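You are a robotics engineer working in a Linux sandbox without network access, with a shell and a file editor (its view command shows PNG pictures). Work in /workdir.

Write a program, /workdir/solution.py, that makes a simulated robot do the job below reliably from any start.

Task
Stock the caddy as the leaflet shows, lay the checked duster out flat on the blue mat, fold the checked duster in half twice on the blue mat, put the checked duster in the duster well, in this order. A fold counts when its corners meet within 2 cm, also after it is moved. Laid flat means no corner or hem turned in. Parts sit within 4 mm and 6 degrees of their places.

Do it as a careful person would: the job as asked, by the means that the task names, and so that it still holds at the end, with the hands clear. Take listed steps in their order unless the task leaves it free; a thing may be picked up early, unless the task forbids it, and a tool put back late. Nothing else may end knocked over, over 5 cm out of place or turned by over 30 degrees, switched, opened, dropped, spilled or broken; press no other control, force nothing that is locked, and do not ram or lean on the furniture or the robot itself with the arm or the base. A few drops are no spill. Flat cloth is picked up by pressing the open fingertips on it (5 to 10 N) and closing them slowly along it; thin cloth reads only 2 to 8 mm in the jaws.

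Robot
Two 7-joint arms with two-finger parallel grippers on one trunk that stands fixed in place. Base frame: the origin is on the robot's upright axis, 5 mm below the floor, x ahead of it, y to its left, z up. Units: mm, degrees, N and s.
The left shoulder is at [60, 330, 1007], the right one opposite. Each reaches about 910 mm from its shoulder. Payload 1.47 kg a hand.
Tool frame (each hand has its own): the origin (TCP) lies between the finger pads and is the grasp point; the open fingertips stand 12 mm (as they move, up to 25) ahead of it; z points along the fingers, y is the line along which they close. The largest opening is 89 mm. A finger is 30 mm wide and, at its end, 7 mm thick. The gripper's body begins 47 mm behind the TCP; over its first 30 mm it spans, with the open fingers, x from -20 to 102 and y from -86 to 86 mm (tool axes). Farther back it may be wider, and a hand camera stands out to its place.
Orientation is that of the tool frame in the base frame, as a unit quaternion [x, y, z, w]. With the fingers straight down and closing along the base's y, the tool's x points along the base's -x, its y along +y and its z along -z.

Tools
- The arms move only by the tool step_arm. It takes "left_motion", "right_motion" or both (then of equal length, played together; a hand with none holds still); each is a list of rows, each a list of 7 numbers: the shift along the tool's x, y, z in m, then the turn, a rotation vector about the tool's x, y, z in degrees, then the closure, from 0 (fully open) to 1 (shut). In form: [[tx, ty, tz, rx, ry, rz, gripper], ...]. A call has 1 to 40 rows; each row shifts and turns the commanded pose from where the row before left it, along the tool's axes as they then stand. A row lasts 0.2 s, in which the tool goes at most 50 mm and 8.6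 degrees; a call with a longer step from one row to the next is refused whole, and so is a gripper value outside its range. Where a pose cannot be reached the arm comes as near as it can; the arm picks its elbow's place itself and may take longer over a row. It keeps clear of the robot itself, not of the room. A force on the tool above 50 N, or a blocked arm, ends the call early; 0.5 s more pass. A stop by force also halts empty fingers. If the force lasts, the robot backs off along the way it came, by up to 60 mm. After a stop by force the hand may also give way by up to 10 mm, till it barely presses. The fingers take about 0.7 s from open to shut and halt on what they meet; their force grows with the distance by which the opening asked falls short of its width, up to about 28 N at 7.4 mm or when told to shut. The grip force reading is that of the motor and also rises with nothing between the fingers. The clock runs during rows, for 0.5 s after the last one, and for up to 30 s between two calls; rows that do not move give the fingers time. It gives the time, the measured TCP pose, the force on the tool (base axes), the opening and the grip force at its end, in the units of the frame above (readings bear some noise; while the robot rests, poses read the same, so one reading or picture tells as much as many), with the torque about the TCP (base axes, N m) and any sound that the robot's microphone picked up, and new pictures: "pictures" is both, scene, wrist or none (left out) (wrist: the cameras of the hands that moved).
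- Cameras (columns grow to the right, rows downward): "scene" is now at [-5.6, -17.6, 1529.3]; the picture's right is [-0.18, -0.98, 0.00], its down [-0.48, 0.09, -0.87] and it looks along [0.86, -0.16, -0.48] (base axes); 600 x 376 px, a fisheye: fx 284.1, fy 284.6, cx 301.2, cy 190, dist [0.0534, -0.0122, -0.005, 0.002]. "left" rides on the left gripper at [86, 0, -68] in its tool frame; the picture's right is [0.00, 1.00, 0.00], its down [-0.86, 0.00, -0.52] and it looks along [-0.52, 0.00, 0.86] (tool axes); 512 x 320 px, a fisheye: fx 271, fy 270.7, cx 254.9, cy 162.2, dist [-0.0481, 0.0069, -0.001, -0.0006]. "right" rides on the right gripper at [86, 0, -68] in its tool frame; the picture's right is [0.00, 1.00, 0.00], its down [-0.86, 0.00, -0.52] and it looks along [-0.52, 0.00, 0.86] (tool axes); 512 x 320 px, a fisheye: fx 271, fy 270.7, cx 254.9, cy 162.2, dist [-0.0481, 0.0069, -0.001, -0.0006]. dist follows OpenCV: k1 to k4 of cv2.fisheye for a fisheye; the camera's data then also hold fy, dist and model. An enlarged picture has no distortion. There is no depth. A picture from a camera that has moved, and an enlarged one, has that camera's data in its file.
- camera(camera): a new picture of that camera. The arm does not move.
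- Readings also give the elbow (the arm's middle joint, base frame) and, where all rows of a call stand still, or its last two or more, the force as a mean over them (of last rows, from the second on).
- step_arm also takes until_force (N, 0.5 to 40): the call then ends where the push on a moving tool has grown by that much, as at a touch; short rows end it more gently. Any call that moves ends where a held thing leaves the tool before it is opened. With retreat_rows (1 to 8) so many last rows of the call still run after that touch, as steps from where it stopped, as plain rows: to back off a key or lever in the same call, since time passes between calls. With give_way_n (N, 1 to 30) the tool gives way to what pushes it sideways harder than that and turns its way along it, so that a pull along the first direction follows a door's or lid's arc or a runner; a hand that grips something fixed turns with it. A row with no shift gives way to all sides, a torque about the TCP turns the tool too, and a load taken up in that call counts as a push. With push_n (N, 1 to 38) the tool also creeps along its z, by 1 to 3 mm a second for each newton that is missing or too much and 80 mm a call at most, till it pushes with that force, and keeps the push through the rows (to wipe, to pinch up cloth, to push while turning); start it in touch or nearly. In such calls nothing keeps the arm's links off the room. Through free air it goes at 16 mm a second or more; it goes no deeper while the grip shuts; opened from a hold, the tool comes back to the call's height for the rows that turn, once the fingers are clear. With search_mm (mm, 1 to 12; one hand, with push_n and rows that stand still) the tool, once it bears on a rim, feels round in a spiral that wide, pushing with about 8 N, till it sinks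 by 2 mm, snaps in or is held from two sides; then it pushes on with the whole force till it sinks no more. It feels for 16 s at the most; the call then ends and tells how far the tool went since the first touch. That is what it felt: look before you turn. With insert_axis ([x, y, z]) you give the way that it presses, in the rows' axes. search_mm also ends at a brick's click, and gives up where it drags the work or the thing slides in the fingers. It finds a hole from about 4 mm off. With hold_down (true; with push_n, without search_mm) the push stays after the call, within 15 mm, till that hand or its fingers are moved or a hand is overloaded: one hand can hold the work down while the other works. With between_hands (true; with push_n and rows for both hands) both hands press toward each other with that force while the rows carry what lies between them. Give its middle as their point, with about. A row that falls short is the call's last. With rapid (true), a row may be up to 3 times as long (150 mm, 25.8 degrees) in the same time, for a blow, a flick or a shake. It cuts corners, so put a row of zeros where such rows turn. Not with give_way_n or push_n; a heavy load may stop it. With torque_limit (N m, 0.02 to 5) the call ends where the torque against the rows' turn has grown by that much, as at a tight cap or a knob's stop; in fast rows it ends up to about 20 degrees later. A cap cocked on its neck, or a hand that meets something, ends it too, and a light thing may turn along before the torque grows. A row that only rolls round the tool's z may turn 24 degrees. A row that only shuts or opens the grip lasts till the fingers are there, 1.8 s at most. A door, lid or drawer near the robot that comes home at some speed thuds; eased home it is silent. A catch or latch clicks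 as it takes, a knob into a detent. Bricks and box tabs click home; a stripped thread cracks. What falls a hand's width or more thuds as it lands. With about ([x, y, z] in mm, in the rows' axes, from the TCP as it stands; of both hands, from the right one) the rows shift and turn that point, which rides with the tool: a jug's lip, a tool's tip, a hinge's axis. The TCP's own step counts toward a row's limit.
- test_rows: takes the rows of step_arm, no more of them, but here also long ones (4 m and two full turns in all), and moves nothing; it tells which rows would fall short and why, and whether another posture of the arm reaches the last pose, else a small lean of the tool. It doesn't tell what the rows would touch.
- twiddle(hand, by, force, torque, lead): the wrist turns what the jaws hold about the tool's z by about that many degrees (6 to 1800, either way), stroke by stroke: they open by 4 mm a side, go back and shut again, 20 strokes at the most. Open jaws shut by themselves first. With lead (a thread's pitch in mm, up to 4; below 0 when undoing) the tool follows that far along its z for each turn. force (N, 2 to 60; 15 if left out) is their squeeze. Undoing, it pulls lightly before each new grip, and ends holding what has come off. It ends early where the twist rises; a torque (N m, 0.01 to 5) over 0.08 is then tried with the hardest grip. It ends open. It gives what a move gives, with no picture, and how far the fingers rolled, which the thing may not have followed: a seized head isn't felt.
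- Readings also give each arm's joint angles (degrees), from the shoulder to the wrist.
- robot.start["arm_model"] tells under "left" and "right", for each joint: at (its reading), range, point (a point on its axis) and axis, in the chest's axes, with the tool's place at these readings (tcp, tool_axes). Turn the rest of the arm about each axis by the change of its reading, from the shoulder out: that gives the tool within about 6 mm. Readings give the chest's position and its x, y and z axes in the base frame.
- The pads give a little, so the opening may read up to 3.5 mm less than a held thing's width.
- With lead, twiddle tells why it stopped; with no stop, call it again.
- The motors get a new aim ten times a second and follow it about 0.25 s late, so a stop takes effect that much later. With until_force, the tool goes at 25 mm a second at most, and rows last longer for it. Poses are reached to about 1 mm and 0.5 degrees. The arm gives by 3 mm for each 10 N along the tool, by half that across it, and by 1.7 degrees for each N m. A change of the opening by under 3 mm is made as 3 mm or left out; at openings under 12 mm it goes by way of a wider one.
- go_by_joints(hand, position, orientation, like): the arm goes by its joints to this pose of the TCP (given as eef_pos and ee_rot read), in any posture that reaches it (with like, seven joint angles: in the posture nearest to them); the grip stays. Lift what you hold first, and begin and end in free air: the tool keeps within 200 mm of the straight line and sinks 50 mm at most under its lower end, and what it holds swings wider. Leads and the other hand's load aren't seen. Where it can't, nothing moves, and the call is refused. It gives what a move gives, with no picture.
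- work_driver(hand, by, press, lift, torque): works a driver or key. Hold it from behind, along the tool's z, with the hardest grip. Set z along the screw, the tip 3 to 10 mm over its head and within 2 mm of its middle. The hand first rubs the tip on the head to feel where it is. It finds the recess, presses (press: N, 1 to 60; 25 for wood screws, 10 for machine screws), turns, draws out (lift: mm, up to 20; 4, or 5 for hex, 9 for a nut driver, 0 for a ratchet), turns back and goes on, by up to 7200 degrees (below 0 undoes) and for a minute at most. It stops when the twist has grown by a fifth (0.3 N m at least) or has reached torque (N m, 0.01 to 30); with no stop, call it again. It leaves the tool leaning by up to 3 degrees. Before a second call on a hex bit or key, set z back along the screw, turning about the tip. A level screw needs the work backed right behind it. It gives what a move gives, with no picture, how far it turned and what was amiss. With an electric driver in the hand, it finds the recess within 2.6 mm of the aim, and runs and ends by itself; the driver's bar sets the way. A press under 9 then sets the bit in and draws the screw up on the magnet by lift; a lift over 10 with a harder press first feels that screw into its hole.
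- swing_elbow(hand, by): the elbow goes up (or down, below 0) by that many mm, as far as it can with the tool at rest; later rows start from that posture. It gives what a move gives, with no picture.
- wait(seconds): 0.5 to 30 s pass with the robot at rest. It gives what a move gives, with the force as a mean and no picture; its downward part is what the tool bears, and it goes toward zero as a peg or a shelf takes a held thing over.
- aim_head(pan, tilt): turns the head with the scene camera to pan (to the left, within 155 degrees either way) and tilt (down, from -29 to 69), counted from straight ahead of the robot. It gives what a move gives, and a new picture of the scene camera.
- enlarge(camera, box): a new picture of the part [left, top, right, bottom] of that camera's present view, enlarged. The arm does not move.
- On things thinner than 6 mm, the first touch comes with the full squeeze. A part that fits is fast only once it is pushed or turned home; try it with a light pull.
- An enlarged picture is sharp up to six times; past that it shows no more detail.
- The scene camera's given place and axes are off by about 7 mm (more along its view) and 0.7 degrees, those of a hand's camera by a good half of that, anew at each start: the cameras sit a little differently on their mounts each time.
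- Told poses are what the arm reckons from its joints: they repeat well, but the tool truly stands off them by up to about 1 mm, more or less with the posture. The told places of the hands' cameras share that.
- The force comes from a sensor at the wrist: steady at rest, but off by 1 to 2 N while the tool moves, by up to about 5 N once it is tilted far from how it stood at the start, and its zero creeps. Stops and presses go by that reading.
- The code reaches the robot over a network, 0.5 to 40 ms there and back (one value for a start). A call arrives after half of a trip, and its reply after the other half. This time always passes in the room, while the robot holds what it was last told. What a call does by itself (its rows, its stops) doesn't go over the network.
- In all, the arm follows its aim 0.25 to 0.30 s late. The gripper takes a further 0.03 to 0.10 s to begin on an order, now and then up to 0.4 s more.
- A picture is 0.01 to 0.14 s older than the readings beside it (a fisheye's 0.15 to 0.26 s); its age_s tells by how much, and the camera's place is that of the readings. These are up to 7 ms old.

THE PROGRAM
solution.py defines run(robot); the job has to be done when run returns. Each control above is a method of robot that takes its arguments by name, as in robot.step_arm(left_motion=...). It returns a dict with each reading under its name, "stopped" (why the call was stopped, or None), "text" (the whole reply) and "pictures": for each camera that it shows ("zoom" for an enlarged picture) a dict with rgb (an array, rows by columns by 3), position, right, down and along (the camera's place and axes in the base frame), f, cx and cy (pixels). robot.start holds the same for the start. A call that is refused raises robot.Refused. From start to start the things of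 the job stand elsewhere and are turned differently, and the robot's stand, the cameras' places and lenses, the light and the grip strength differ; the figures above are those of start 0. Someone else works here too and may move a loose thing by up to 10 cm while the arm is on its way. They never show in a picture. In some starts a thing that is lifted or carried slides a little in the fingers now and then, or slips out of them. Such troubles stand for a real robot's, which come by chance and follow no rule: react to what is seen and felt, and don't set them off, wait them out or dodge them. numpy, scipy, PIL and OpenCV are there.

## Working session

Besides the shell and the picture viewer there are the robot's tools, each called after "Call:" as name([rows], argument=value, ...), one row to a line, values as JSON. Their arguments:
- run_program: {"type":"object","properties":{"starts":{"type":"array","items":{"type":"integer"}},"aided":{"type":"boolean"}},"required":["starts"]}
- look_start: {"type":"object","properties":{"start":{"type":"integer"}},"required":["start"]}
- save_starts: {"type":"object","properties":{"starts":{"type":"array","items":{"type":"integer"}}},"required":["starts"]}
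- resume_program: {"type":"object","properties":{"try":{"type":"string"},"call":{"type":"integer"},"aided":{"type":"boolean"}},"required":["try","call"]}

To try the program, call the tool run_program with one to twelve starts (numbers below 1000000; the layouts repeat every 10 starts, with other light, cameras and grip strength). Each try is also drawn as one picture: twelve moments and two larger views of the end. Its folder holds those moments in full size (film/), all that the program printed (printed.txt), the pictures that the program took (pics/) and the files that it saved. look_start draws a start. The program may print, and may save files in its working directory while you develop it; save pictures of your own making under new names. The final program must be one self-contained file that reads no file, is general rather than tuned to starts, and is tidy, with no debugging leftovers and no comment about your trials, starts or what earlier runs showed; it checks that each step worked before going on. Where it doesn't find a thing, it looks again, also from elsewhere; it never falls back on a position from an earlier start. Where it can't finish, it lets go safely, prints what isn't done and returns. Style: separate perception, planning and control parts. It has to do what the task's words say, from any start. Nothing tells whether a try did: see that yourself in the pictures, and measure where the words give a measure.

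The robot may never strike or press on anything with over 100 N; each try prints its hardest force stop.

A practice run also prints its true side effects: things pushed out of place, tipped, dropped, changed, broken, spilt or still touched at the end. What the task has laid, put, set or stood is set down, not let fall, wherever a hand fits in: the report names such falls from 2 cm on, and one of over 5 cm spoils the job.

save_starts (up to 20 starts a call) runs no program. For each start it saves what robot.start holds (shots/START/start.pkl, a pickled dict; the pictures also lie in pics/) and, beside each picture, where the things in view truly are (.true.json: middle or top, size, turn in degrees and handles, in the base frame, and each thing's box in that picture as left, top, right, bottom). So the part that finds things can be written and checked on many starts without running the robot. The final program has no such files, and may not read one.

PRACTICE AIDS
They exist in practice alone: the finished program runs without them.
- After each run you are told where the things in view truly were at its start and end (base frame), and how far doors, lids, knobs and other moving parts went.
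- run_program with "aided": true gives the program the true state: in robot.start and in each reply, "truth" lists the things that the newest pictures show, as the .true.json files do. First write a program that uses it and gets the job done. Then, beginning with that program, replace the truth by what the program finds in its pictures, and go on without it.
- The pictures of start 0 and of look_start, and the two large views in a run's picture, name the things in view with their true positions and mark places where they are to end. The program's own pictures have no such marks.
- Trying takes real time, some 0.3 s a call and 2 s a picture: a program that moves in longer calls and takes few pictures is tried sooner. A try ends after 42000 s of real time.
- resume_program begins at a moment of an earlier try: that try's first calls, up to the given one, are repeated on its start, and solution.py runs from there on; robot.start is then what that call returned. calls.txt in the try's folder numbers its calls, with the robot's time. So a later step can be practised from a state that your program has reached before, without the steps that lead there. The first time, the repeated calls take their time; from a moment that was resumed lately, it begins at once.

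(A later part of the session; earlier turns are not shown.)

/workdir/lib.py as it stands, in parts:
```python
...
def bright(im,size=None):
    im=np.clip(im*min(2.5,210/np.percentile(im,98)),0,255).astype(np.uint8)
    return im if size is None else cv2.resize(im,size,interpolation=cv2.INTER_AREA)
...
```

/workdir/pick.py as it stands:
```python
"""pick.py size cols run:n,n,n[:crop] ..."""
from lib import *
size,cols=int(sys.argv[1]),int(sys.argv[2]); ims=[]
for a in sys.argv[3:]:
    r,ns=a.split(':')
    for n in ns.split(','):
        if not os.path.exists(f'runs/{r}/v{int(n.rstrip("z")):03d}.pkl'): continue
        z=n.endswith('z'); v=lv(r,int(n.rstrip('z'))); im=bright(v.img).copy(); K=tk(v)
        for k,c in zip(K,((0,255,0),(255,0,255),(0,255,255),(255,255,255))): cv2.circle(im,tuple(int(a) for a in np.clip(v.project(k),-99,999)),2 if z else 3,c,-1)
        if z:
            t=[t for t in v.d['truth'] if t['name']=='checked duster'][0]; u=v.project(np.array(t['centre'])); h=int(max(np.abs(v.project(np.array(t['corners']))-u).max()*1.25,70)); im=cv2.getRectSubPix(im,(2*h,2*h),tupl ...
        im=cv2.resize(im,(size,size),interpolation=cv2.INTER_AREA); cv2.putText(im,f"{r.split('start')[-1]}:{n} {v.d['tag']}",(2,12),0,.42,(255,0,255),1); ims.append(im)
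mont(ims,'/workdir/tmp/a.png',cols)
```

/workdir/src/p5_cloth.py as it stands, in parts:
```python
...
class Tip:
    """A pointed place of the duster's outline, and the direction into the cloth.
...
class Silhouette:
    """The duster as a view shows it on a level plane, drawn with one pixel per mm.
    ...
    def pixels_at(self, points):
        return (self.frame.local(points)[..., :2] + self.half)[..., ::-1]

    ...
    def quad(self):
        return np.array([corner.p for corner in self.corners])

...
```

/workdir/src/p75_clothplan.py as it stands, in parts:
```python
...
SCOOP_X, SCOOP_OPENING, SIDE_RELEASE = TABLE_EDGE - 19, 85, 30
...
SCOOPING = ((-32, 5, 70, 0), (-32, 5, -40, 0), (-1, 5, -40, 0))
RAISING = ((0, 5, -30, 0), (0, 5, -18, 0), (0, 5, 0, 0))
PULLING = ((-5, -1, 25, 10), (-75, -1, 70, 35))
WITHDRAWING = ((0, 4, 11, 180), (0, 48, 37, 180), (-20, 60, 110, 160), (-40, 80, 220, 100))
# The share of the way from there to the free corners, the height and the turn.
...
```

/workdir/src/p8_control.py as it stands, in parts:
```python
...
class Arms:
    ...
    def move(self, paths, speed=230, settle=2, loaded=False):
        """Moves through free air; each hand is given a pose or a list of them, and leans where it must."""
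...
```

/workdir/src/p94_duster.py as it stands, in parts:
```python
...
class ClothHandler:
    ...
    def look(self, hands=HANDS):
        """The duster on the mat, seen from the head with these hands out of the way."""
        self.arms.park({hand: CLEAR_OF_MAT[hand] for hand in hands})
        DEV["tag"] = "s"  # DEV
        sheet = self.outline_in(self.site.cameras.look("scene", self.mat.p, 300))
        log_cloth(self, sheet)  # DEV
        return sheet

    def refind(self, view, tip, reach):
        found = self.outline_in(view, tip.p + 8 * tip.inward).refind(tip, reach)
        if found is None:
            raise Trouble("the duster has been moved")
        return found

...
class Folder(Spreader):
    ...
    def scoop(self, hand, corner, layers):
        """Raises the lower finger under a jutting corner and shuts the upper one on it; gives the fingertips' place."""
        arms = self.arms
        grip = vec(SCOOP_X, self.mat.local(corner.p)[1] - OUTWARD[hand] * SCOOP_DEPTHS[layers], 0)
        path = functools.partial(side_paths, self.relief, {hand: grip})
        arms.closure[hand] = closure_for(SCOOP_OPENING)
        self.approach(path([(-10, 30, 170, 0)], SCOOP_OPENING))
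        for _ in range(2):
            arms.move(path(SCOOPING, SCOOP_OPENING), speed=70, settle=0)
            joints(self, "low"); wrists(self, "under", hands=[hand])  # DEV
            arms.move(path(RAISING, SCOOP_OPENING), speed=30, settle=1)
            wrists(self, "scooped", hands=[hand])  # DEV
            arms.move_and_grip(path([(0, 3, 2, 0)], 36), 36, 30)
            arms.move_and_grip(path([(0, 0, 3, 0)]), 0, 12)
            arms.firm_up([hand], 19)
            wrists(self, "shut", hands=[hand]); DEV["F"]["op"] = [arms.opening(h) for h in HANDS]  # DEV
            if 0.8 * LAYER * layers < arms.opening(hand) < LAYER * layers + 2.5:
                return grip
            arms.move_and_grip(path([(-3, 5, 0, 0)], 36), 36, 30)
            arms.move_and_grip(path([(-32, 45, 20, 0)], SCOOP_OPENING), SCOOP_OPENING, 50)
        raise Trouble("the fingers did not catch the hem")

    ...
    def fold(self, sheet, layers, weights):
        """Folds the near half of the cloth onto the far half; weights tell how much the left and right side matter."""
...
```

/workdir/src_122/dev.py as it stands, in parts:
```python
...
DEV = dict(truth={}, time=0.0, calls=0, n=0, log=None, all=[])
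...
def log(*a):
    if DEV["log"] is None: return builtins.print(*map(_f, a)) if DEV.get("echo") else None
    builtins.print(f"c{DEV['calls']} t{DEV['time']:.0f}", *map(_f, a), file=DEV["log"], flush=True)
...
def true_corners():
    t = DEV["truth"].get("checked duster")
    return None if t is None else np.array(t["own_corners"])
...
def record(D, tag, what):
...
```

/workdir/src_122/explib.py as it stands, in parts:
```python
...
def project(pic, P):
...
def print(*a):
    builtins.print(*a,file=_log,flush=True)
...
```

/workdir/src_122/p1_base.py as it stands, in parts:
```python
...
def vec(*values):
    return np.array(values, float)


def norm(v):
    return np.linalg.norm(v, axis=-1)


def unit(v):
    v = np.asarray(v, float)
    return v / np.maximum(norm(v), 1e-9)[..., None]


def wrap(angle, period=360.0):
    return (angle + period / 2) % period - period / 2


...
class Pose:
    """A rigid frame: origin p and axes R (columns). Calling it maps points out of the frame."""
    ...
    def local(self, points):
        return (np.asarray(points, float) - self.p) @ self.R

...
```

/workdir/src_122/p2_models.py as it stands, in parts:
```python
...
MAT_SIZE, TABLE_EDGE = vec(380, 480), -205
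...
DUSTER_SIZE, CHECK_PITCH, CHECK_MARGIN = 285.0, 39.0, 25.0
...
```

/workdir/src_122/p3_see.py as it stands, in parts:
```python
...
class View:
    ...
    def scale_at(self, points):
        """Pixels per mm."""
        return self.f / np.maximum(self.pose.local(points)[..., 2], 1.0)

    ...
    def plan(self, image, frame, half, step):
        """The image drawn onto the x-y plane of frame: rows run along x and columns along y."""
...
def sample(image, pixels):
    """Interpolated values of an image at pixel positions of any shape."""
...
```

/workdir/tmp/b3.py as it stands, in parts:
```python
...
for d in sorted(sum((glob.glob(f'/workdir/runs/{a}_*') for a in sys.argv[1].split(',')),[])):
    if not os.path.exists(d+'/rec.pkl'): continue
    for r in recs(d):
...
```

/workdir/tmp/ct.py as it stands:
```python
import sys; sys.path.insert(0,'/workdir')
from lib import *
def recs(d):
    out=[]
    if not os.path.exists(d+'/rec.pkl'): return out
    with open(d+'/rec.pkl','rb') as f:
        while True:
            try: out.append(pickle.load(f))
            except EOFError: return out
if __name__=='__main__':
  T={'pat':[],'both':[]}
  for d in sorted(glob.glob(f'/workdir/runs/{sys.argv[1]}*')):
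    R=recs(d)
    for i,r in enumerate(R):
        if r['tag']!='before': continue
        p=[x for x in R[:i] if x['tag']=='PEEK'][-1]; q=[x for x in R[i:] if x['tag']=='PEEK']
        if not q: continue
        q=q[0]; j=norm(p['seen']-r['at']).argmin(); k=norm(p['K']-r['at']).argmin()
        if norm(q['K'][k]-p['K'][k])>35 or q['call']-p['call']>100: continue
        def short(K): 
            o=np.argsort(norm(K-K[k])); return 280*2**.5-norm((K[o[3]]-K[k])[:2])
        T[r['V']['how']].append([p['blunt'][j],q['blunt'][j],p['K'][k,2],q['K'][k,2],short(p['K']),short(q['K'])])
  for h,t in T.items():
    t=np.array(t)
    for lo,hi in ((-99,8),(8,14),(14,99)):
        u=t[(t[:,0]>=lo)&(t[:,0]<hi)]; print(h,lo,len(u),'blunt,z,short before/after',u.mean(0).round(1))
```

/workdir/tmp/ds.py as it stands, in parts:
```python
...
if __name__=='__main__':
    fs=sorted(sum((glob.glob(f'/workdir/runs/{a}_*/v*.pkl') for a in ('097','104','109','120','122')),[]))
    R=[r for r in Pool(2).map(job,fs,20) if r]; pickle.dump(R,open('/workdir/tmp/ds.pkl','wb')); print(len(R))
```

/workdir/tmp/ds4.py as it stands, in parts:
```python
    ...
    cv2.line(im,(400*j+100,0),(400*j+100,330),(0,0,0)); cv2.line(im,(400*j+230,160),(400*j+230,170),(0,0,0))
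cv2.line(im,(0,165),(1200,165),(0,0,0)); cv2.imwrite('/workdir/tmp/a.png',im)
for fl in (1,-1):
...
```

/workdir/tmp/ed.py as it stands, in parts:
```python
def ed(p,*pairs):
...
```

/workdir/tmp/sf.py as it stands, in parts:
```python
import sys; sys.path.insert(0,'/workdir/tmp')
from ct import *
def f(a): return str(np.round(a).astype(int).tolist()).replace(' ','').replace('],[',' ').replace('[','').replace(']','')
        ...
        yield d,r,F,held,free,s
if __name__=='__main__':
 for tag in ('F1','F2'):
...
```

```bash
cd /workdir && cat > tmp/b5.py <<'E'
import sys; sys.path.insert(0,'/workdir/tmp')
from sf import *
rows=[]
for d in sorted(sum((glob.glob(f'/workdir/runs/{a}_*') for a in sys.argv[1].split(',')),[])):
    if not os.path.exists(d+'/rec.pkl'): continue
    for r in recs(d):
        t=r['tag']
        if t=='FLAT': fl=r; o=[norm(fl['K'][:,:2]-fl['seen'][k][:2]).argmin() for k in range(4)]
        if t=='F1': f1=r
        if t=='TURNED': tu=r; lt=r['K'][o[2],0]<r['K'][o[1],0]; idx=[1,0,3,2] if lt else [2,3,0,1]; L=[o[k] for k in idx]
        if t=='F2':
            F=r['F']; j=0 if lt else 1; S=np.array([1,1 if lt else -1,1]); K=r['K'][L]
            if norm(K[:,None]-K).max()>38: row={}; continue
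            row=dict(run=d.split('/')[-1].replace('start',''),d=d,lt=lt,F=F,K=K*S,sp=norm(K[:,None]-K).max(),f1=f1,tu=tu,L=L,j=j,S=S,r=r)
            row.update(ef=(F['K1'][L[:2]]-F['pulled'][j])*S,eh=(F['K0'][L[2:]]-F['held'][j])*S*[-1,1,1],res=(F['aimed']-F['pulled'])[j]*S,endf=(K[:2]-F['pulled'][j])*S,endh=(K[2:]-F['aimed'][j])*S,
               d1=np.array([norm(X['K'][L[a]]-X['K'][L[a+1]]) for a in (0,2) for X in (f1,tu,r)]))
            row['c']=(K[2:].mean(0)-K[:2].mean(0))*S; C=K.copy(); C[2:,:2]-=(K[2:].mean(0)-K[:2].mean(0))[:2]; row['best']=norm(C[:,None]-C).max()
            rows.append(row)
        if t in('PROBED','WELL'): row[t]=r
if __name__=='__main__':
  for r in rows:
    if r['sp']>19: print(r['run'],r['F']['n0'],round(r['sp']),'best',round(r['best']),'d',f(r['d1']),*[x for k in ('ef','endf','eh','endh') for x in ('|'+k,f(r[k][:,:2]))],'res',f(r['res'][:2]),'c',f(r['c']))
  for k in ('ef','endf','eh','endh','res','c','sp','best','d1'):
    X=np.array([r[k] for r in rows]); print(k,X.mean(0).round(1).tolist(),X.std(0).round(1).tolist())
  print(len(rows),sum(r['sp']>20 for r in rows),sum(r['best']>20 for r in rows))
E
python3 tmp/b5.py 104,109,120,122
```

```text
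104_110 89 20 best 16 d 9,10,10,12,13,11 |ef 1,2 -4,3 |endf 3,3 -1,3 |eh 2,-3 -9,-5 |endh -3,-1 1,-11 res 3,1 c 1,-8,10
104_113 134 28 best 23 d 17,19,15,19,17,17 |ef 9,-2 0,3 |endf 10,7 3,10 |eh -1,-1 -7,-8 |endh 5,0 -8,-5 res 2,0 c -6,-10,10
109_130 85 26 best 26 d 7,8,8,21,22,26 |ef 5,0 -3,-1 |endf 4,2 -4,1 |eh -12,9 4,-5 |endh -12,14 5,-5 res 2,-1 c -1,2,2
109_133 91 27 best 27 d 18,19,18,17,17,22 |ef 8,-9 -3,3 |endf 15,-9 2,3 |eh 0,-10 -7,-6 |endh -1,-3 0,-8 res 3,0 c -6,-2,12
109_137 171 23 best 23 d 17,17,16,17,16,14 |ef 0,-4 -3,4 |endf 0,-2 1,7 |eh -6,-12 2,0 |endh -7,-6 -2,-1 res 5,3 c 0,-3,10
120_191 110 22 best 22 d 2,2,3,25,25,22 |ef 1,0 -1,0 |endf 1,2 -1,3 |eh 2,1 -16,-7 |endh 9,4 -8,-10 res 4,0 c 5,-6,8
120_194 127 24 best 24 d 9,9,3,21,26,24 |ef 5,-1 -3,-1 |endf 9,-1 7,-3 |eh -5,11 8,-11 |endh -1,13 8,-9 res 4,0 c -1,4,6
120_194 358 20 best 20 d 5,5,6,14,13,20 |ef 3,2 0,-2 |endf 14,-2 13,-8 |eh 5,-8 -7,-1 |endh 14,-6 -3,4 res 2,-2 c -6,2,2
120_197 88 21 best 18 d 19,19,18,9,9,4 |ef 6,-5 -12,-3 |endf 5,-3 -12,-1 |eh 4,-4 0,3 |endh 4,0 1,3 res 4,2 c 10,5,0
122_203 204 19 best 16 d 18,17,13,11,12,16 |ef 6,-5 -7,-8 |endf 12,-3 3,1 |eh 0,-2 7,-10 |endh 4,-4 9,-14 res 5,2 c 4,-6,1
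122_203 331 31 best 24 d 19,18,19,13,13,21 |ef 3,0 -13,-4 |endf 3,2 -12,-5 |eh 4,-7 -8,-5 |endh 15,0 1,-6 res 3,0 c 15,-2,6
122_206 110 22 best 17 d 15,15,17,11,9,12 |ef 5,-3 -10,-2 |endf 4,-3 -13,-5 |eh 0,1 -2,-4 |endh 0,4 3,-6 res 5,2 c 11,5,3
122_207 124 20 best 5 d 4,5,5,14,13,5 |ef 1,0 -4,1 |endf 3,2 -2,2 |eh -5,4 2,2 |endh -19,8 -14,8 res 2,-2 c -15,4,-2
122_214 125 21 best 18 d 18,18,18,3,3,9 |ef -10,-10 3,-2 |endf -12,-9 2,1 |eh -1,-1 1,0 |endh -5,6 2,0 res 4,1 c 8,8,4
ef [[1.6, -0.7, 5.8], [-1.2, -0.9, 9.8]] [[3.6, 3.1, 4.3], [4.5, 3.4, 5.1]]
endf [[3.1, 0.8, 3.1], [1.3, 0.7, 6.1]] [[4.9, 3.5, 2.3], [5.1, 4.2, 3.6]]
eh [[-0.7, -1.0, 7.1], [-2.4, -1.7, 3.2]] [[3.7, 4.2, 8.4], [4.8, 4.1, 7.6]]
endh [[2.0, 2.0, 7.4], [1.7, -1.3, 9.9]] [[5.9, 4.8, 4.3], [5.2, 5.5, 5.7]]
res [3.0, 0.1, 0.0] [0.9, 1.2, 0.0]
c [2.7, -0.3, 4.1] [5.5, 4.3, 3.4]
sp 15.8 5.7
best 13.0 6.3
d1 [9.7, 9.7, 8.6, 10.1, 10.3, 10.0] [5.4, 5.4, 5.1, 5.1, 5.3, 6.0]
46 11 7
```

```bash
cd /workdir && cat > tmp/b6.py <<'E'
import sys; sys.path.insert(0,'/workdir/tmp')
from b5 import *
grid=np.array(list(itertools.product(np.arange(14,52,2.),repeat=2))); ideal=np.exp(-(wrap(grid-CHECK_MARGIN,CHECK_PITCH)/5.6)**2).max(1); ideal-=ideal.mean()
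sh=np.array(list(itertools.product(range(-16,19),repeat=2)))
ims=[];X=[]
for r in rows:
    F=r['F']; x=[]
    for k,p0,ii in (((2,1)[r['j']],F['free'][r['j']],[0,1]),((3,0)[r['j']],F['held'][r['j']],[3,2])):
        v=lv(r['d']+f"/v{F['n0']+1+k:03d}.pkl"); M=v.mat; sg=np.array([[1,1],[-1,1],[-1,-1],[1,-1]][k]); inw=M.R@unit(vec(*sg,0)); c=M(p0)+8*inw
        S=Silhouette(v,M*Pose([TABLE_EDGE+35,-4,0]),(90,MAT_SIZE[1]/2+10),least_light=0.5,near=c) if p0[0]<TABLE_EDGE+30 else Silhouette(v,M*Pose([-6,-4,0]),MAT_SIZE/2+[7,10],near=c)
        t=S.refind(Tip(M(p0),inw),35); P=M(p0+np.insert((grid+sh[:,None])*sg,2,0,axis=-1))
        sc=sample(S.checks,S.pixels_at(P))@ideal; s=sh[sc.argmax()]; x+=[*s,t.bluntness,t.lopsidedness*sg[0]*sg[1]]
        r.setdefault('top',[]).append((F['K0'][r['L'][ii[1]]]-p0)[:2]*sg)
        if r['sp']>19:
            im=bright(v.plan(v.rgb,M*Pose(p0+[*(15*sg),3]),(37,37),0.5))[:148,:148].copy()
            for i,col in zip(ii,((0,0,255),(0,255,0))): q=(F['K0'][r['L'][i]]-p0)[:2]-15*sg+37; cv2.circle(im,(int(q[1]*2),int(q[0]*2)),3,col,-1)
            cv2.putText(im,r['run'][-3:]+' '+f(s),(2,143),0,.45,(255,255,255),1); ims.append(im)
    X.append(x)
X=np.array(X); C=np.array([r['c'] for r in rows]); Tp=np.array([r['top'] for r in rows]); pickle.dump((X,C),open('/workdir/tmp/b6.pkl','wb'))
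print(X.mean(0),X.std(0)); print('corr top',[round(np.corrcoef(X[:,4*e+a],Tp[:,e,a])[0,1],2) for e in (0,1) for a in (0,1)])
for ax in (0,1): print(ax,[round(np.corrcoef(X[:,j],C[:,ax])[0,1],2) for j in range(8)])
for r,x in zip(rows,X):
    if r['sp']>19: print(r['run'],f(x),'c',f(r['c']))
ims=ims[:28]; cv2.imwrite('/workdir/tmp/a.png',np.vstack([np.hstack(ims[a:a+14:2]) for a in (0,1,14,15)])[...,::-1])
E
python3 tmp/b6.py 104,109,120,122
```

```text
[ 0.63  3.5   4.52  1.14  3.57  0.57  4.64 -1.19] [3.24 3.92 3.51 2.5  3.03 3.56 3.77 2.14]
corr top [np.float64(0.02), np.float64(0.13), np.float64(0.38), np.float64(0.23)]
0 [np.float64(0.27), np.float64(-0.06), np.float64(0.05), np.float64(-0.23), np.float64(-0.08), np.float64(0.22), np.float64(-0.35), np.float64(-0.07)]
1 [np.float64(0.13), np.float64(0.14), np.float64(-0.09), np.float64(-0.0), np.float64(0.1), np.float64(0.04), np.float64(0.05), np.float64(0.12)]
104_110 3,3,2,-1,7,5,1,-7 c 1,-8,10
104_113 -2,6,2,-4,5,1,4,-1 c -6,-10,10
109_130 3,5,1,-1,9,-3,8,-6 c -1,2,2
109_133 -5,-2,9,5,0,-7,10,-1 c -6,-2,12
109_137 -6,-2,9,7,9,11,-3,0 c 0,-3,10
120_191 -4,4,7,2,5,-5,10,-4 c 5,-6,8
120_194 -1,5,4,0,6,-3,5,1 c -1,4,6
120_194 0,9,4,4,3,5,12,-4 c -6,2,2
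120_197 5,-3,8,-5,0,3,1,1 c 10,5,0
122_203 -7,-5,18,3,-1,0,11,-2 c 4,-6,1
122_203 2,3,7,0,0,0,13,-3 c 15,-2,6
122_206 -3,-2,10,0,6,1,3,-2 c 11,5,3
122_207 1,5,6,2,2,-6,14,4 c -15,4,-2
122_214 1,-2,5,-2,7,0,2,-1 c 8,8,4
```

View /workdir/tmp/a.png

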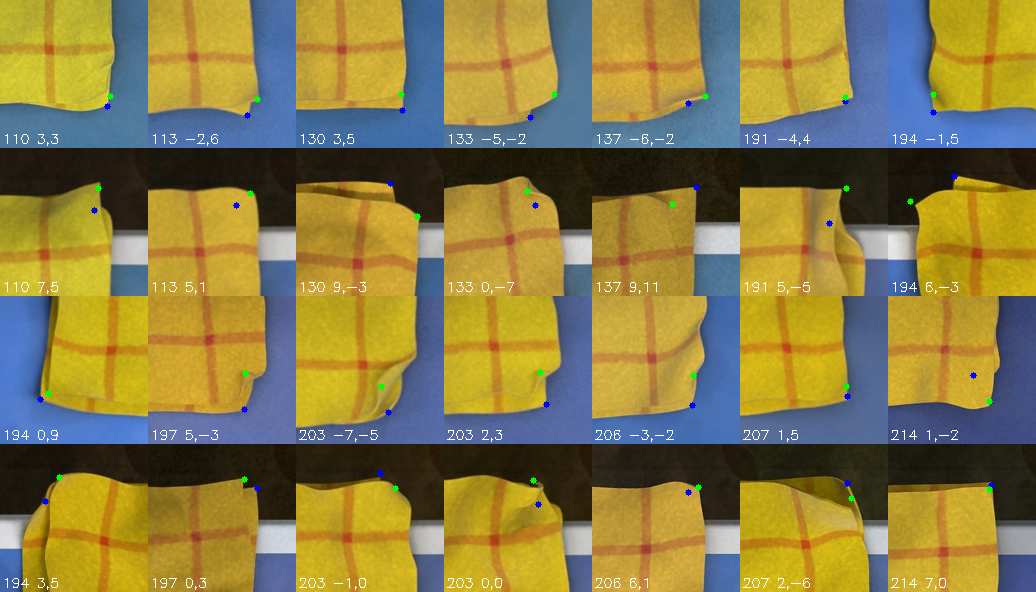

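```bash
cd /workdir && cat > tmp/b7.py <<'E'
import sys; sys.path.insert(0,'/workdir/tmp')
from b3 import *
L=[]
for r in rows:
    for j in (0,1):
        o=(1,-1)[j]; F=r['F']; k=(3,0)[j]
        L.append(dict(r=r,j=j,inw=-o*r['place'][j,1],eh=-o*r['eh'][j,1],z0=F['K0'][r['H'][j],2],zf=r['fl']['K'][r['H'][j],2],end=-o*(r['place']+r['rel'])[j,1],b=r['bl'][k],id=r['H'][j],fe=(r['fl']['K'][r['H'][j]]-r['fl']['quad'][k])*[1,-o,1],ze=r['K3'][r['H'][j],2]))
L.sort(key=lambda l:-l['inw'])
for l in L[:12]+L[40:46]: print(l['r']['run'],'LR'[l['j']],'id',l['id'],'flat',f(l['fe']),*[f'{k} {l[k]:.0f}' for k in ('b','eh','z0','inw','end','ze')])
ims=[]
for l in L[:7]:
    r=l['r']; k=(3,0)[l['j']]; n=r['F']['n0']; col=[]
    for m in (r['fl']['n']-3+k,n+1+k,r['F']['n1']-2+l['j']):
        v=lv(r['d']+f'/v{m:03d}.pkl'); K=tk(v)[r['H'][l['j']]]; u=v.project(K); h=42*v.scale_at(K); s=80/h
        im=bright(cv2.warpAffine(v.img,np.array([[s,0,80-u[0]*s],[0,s,80-u[1]*s]]),(160,160))).copy(); cv2.circle(im,(80,80),2,(0,255,0),-1); cv2.putText(im,r['run'][-3:]+str(v.d['tag']),(2,12),0,.45,(255,255,255),1); col.append(im)
    ims.append(np.vstack(col))
cv2.imwrite('/workdir/tmp/a.png',np.hstack(ims)[...,::-1])
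E
python3 tmp/b7.py 104,109,120,122
```

```text
122_203 R id 0 flat 4,7,0 b 6 eh 3 z0 -12 inw 34 end 13 ze 24
104_116 R id 1 flat -4,18,1 b 10 eh 6 z0 0 inw 21 end 6 ze 17
122_206 R id 3 flat -4,11,13 b 17 eh 9 z0 -16 inw 19 end 14 ze 4
120_197 R id 1 flat -3,5,2 b 4 eh 6 z0 -9 inw 19 end 11 ze 13
122_203 R id 3 flat -3,9,0 b 2 eh 8 z0 -9 inw 17 end 13 ze 14
120_190 R id 1 flat 4,12,0 b 5 eh 7 z0 -7 inw 15 end 9 ze 13
120_193 L id 1 flat 2,2,1 b 2 eh 5 z0 1 inw 14 end 3 ze 14
109_133 L id 1 flat 7,-4,2 b 4 eh 2 z0 -11 inw 14 end 1 ze 17
120_192 L id 2 flat 7,1,2 b 6 eh 6 z0 -10 inw 14 end 2 ze 11
120_190 R id 1 flat 3,16,0 b 7 eh 9 z0 -14 inw 14 end 12 ze 9
109_137 L id 1 flat 2,7,2 b 3 eh 7 z0 -9 inw 14 end -1 ze 14
104_112 L id 2 flat 0,6,2 b 5 eh 5 z0 -4 inw 13 end 6 ze 11
120_186 L id 0 flat 2,1,2 b 6 eh 0 z0 -6 inw 7 end -2 ze 11
122_208 R id 1 flat -6,6,-1 b -2 eh 5 z0 -11 inw 7 end 4 ze 15
104_117 L id 2 flat 3,-4,1 b 3 eh -2 z0 -6 inw 7 end 1 ze 7
104_124 L id 1 flat -2,6,2 b 2 eh 6 z0 -6 inw 7 end -2 ze 18
122_207 R id 1 flat 13,12,2 b 5 eh 10 z0 -2 inw 7 end 3 ze 13
122_205 R id 2 flat 1,10,9 b 12 eh 3 z0 -9 inw 7 end 5 ze 7
```

View /workdir/tmp/a.png

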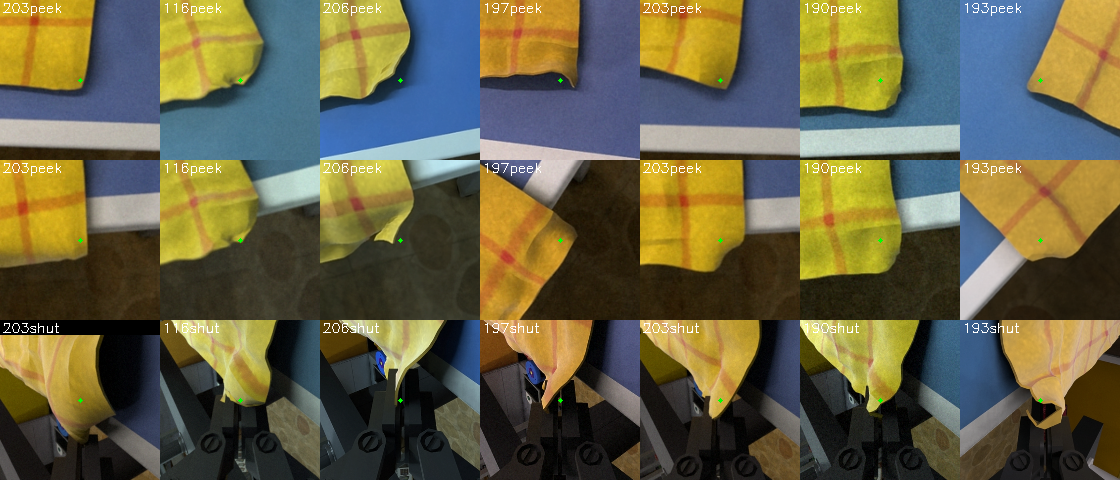

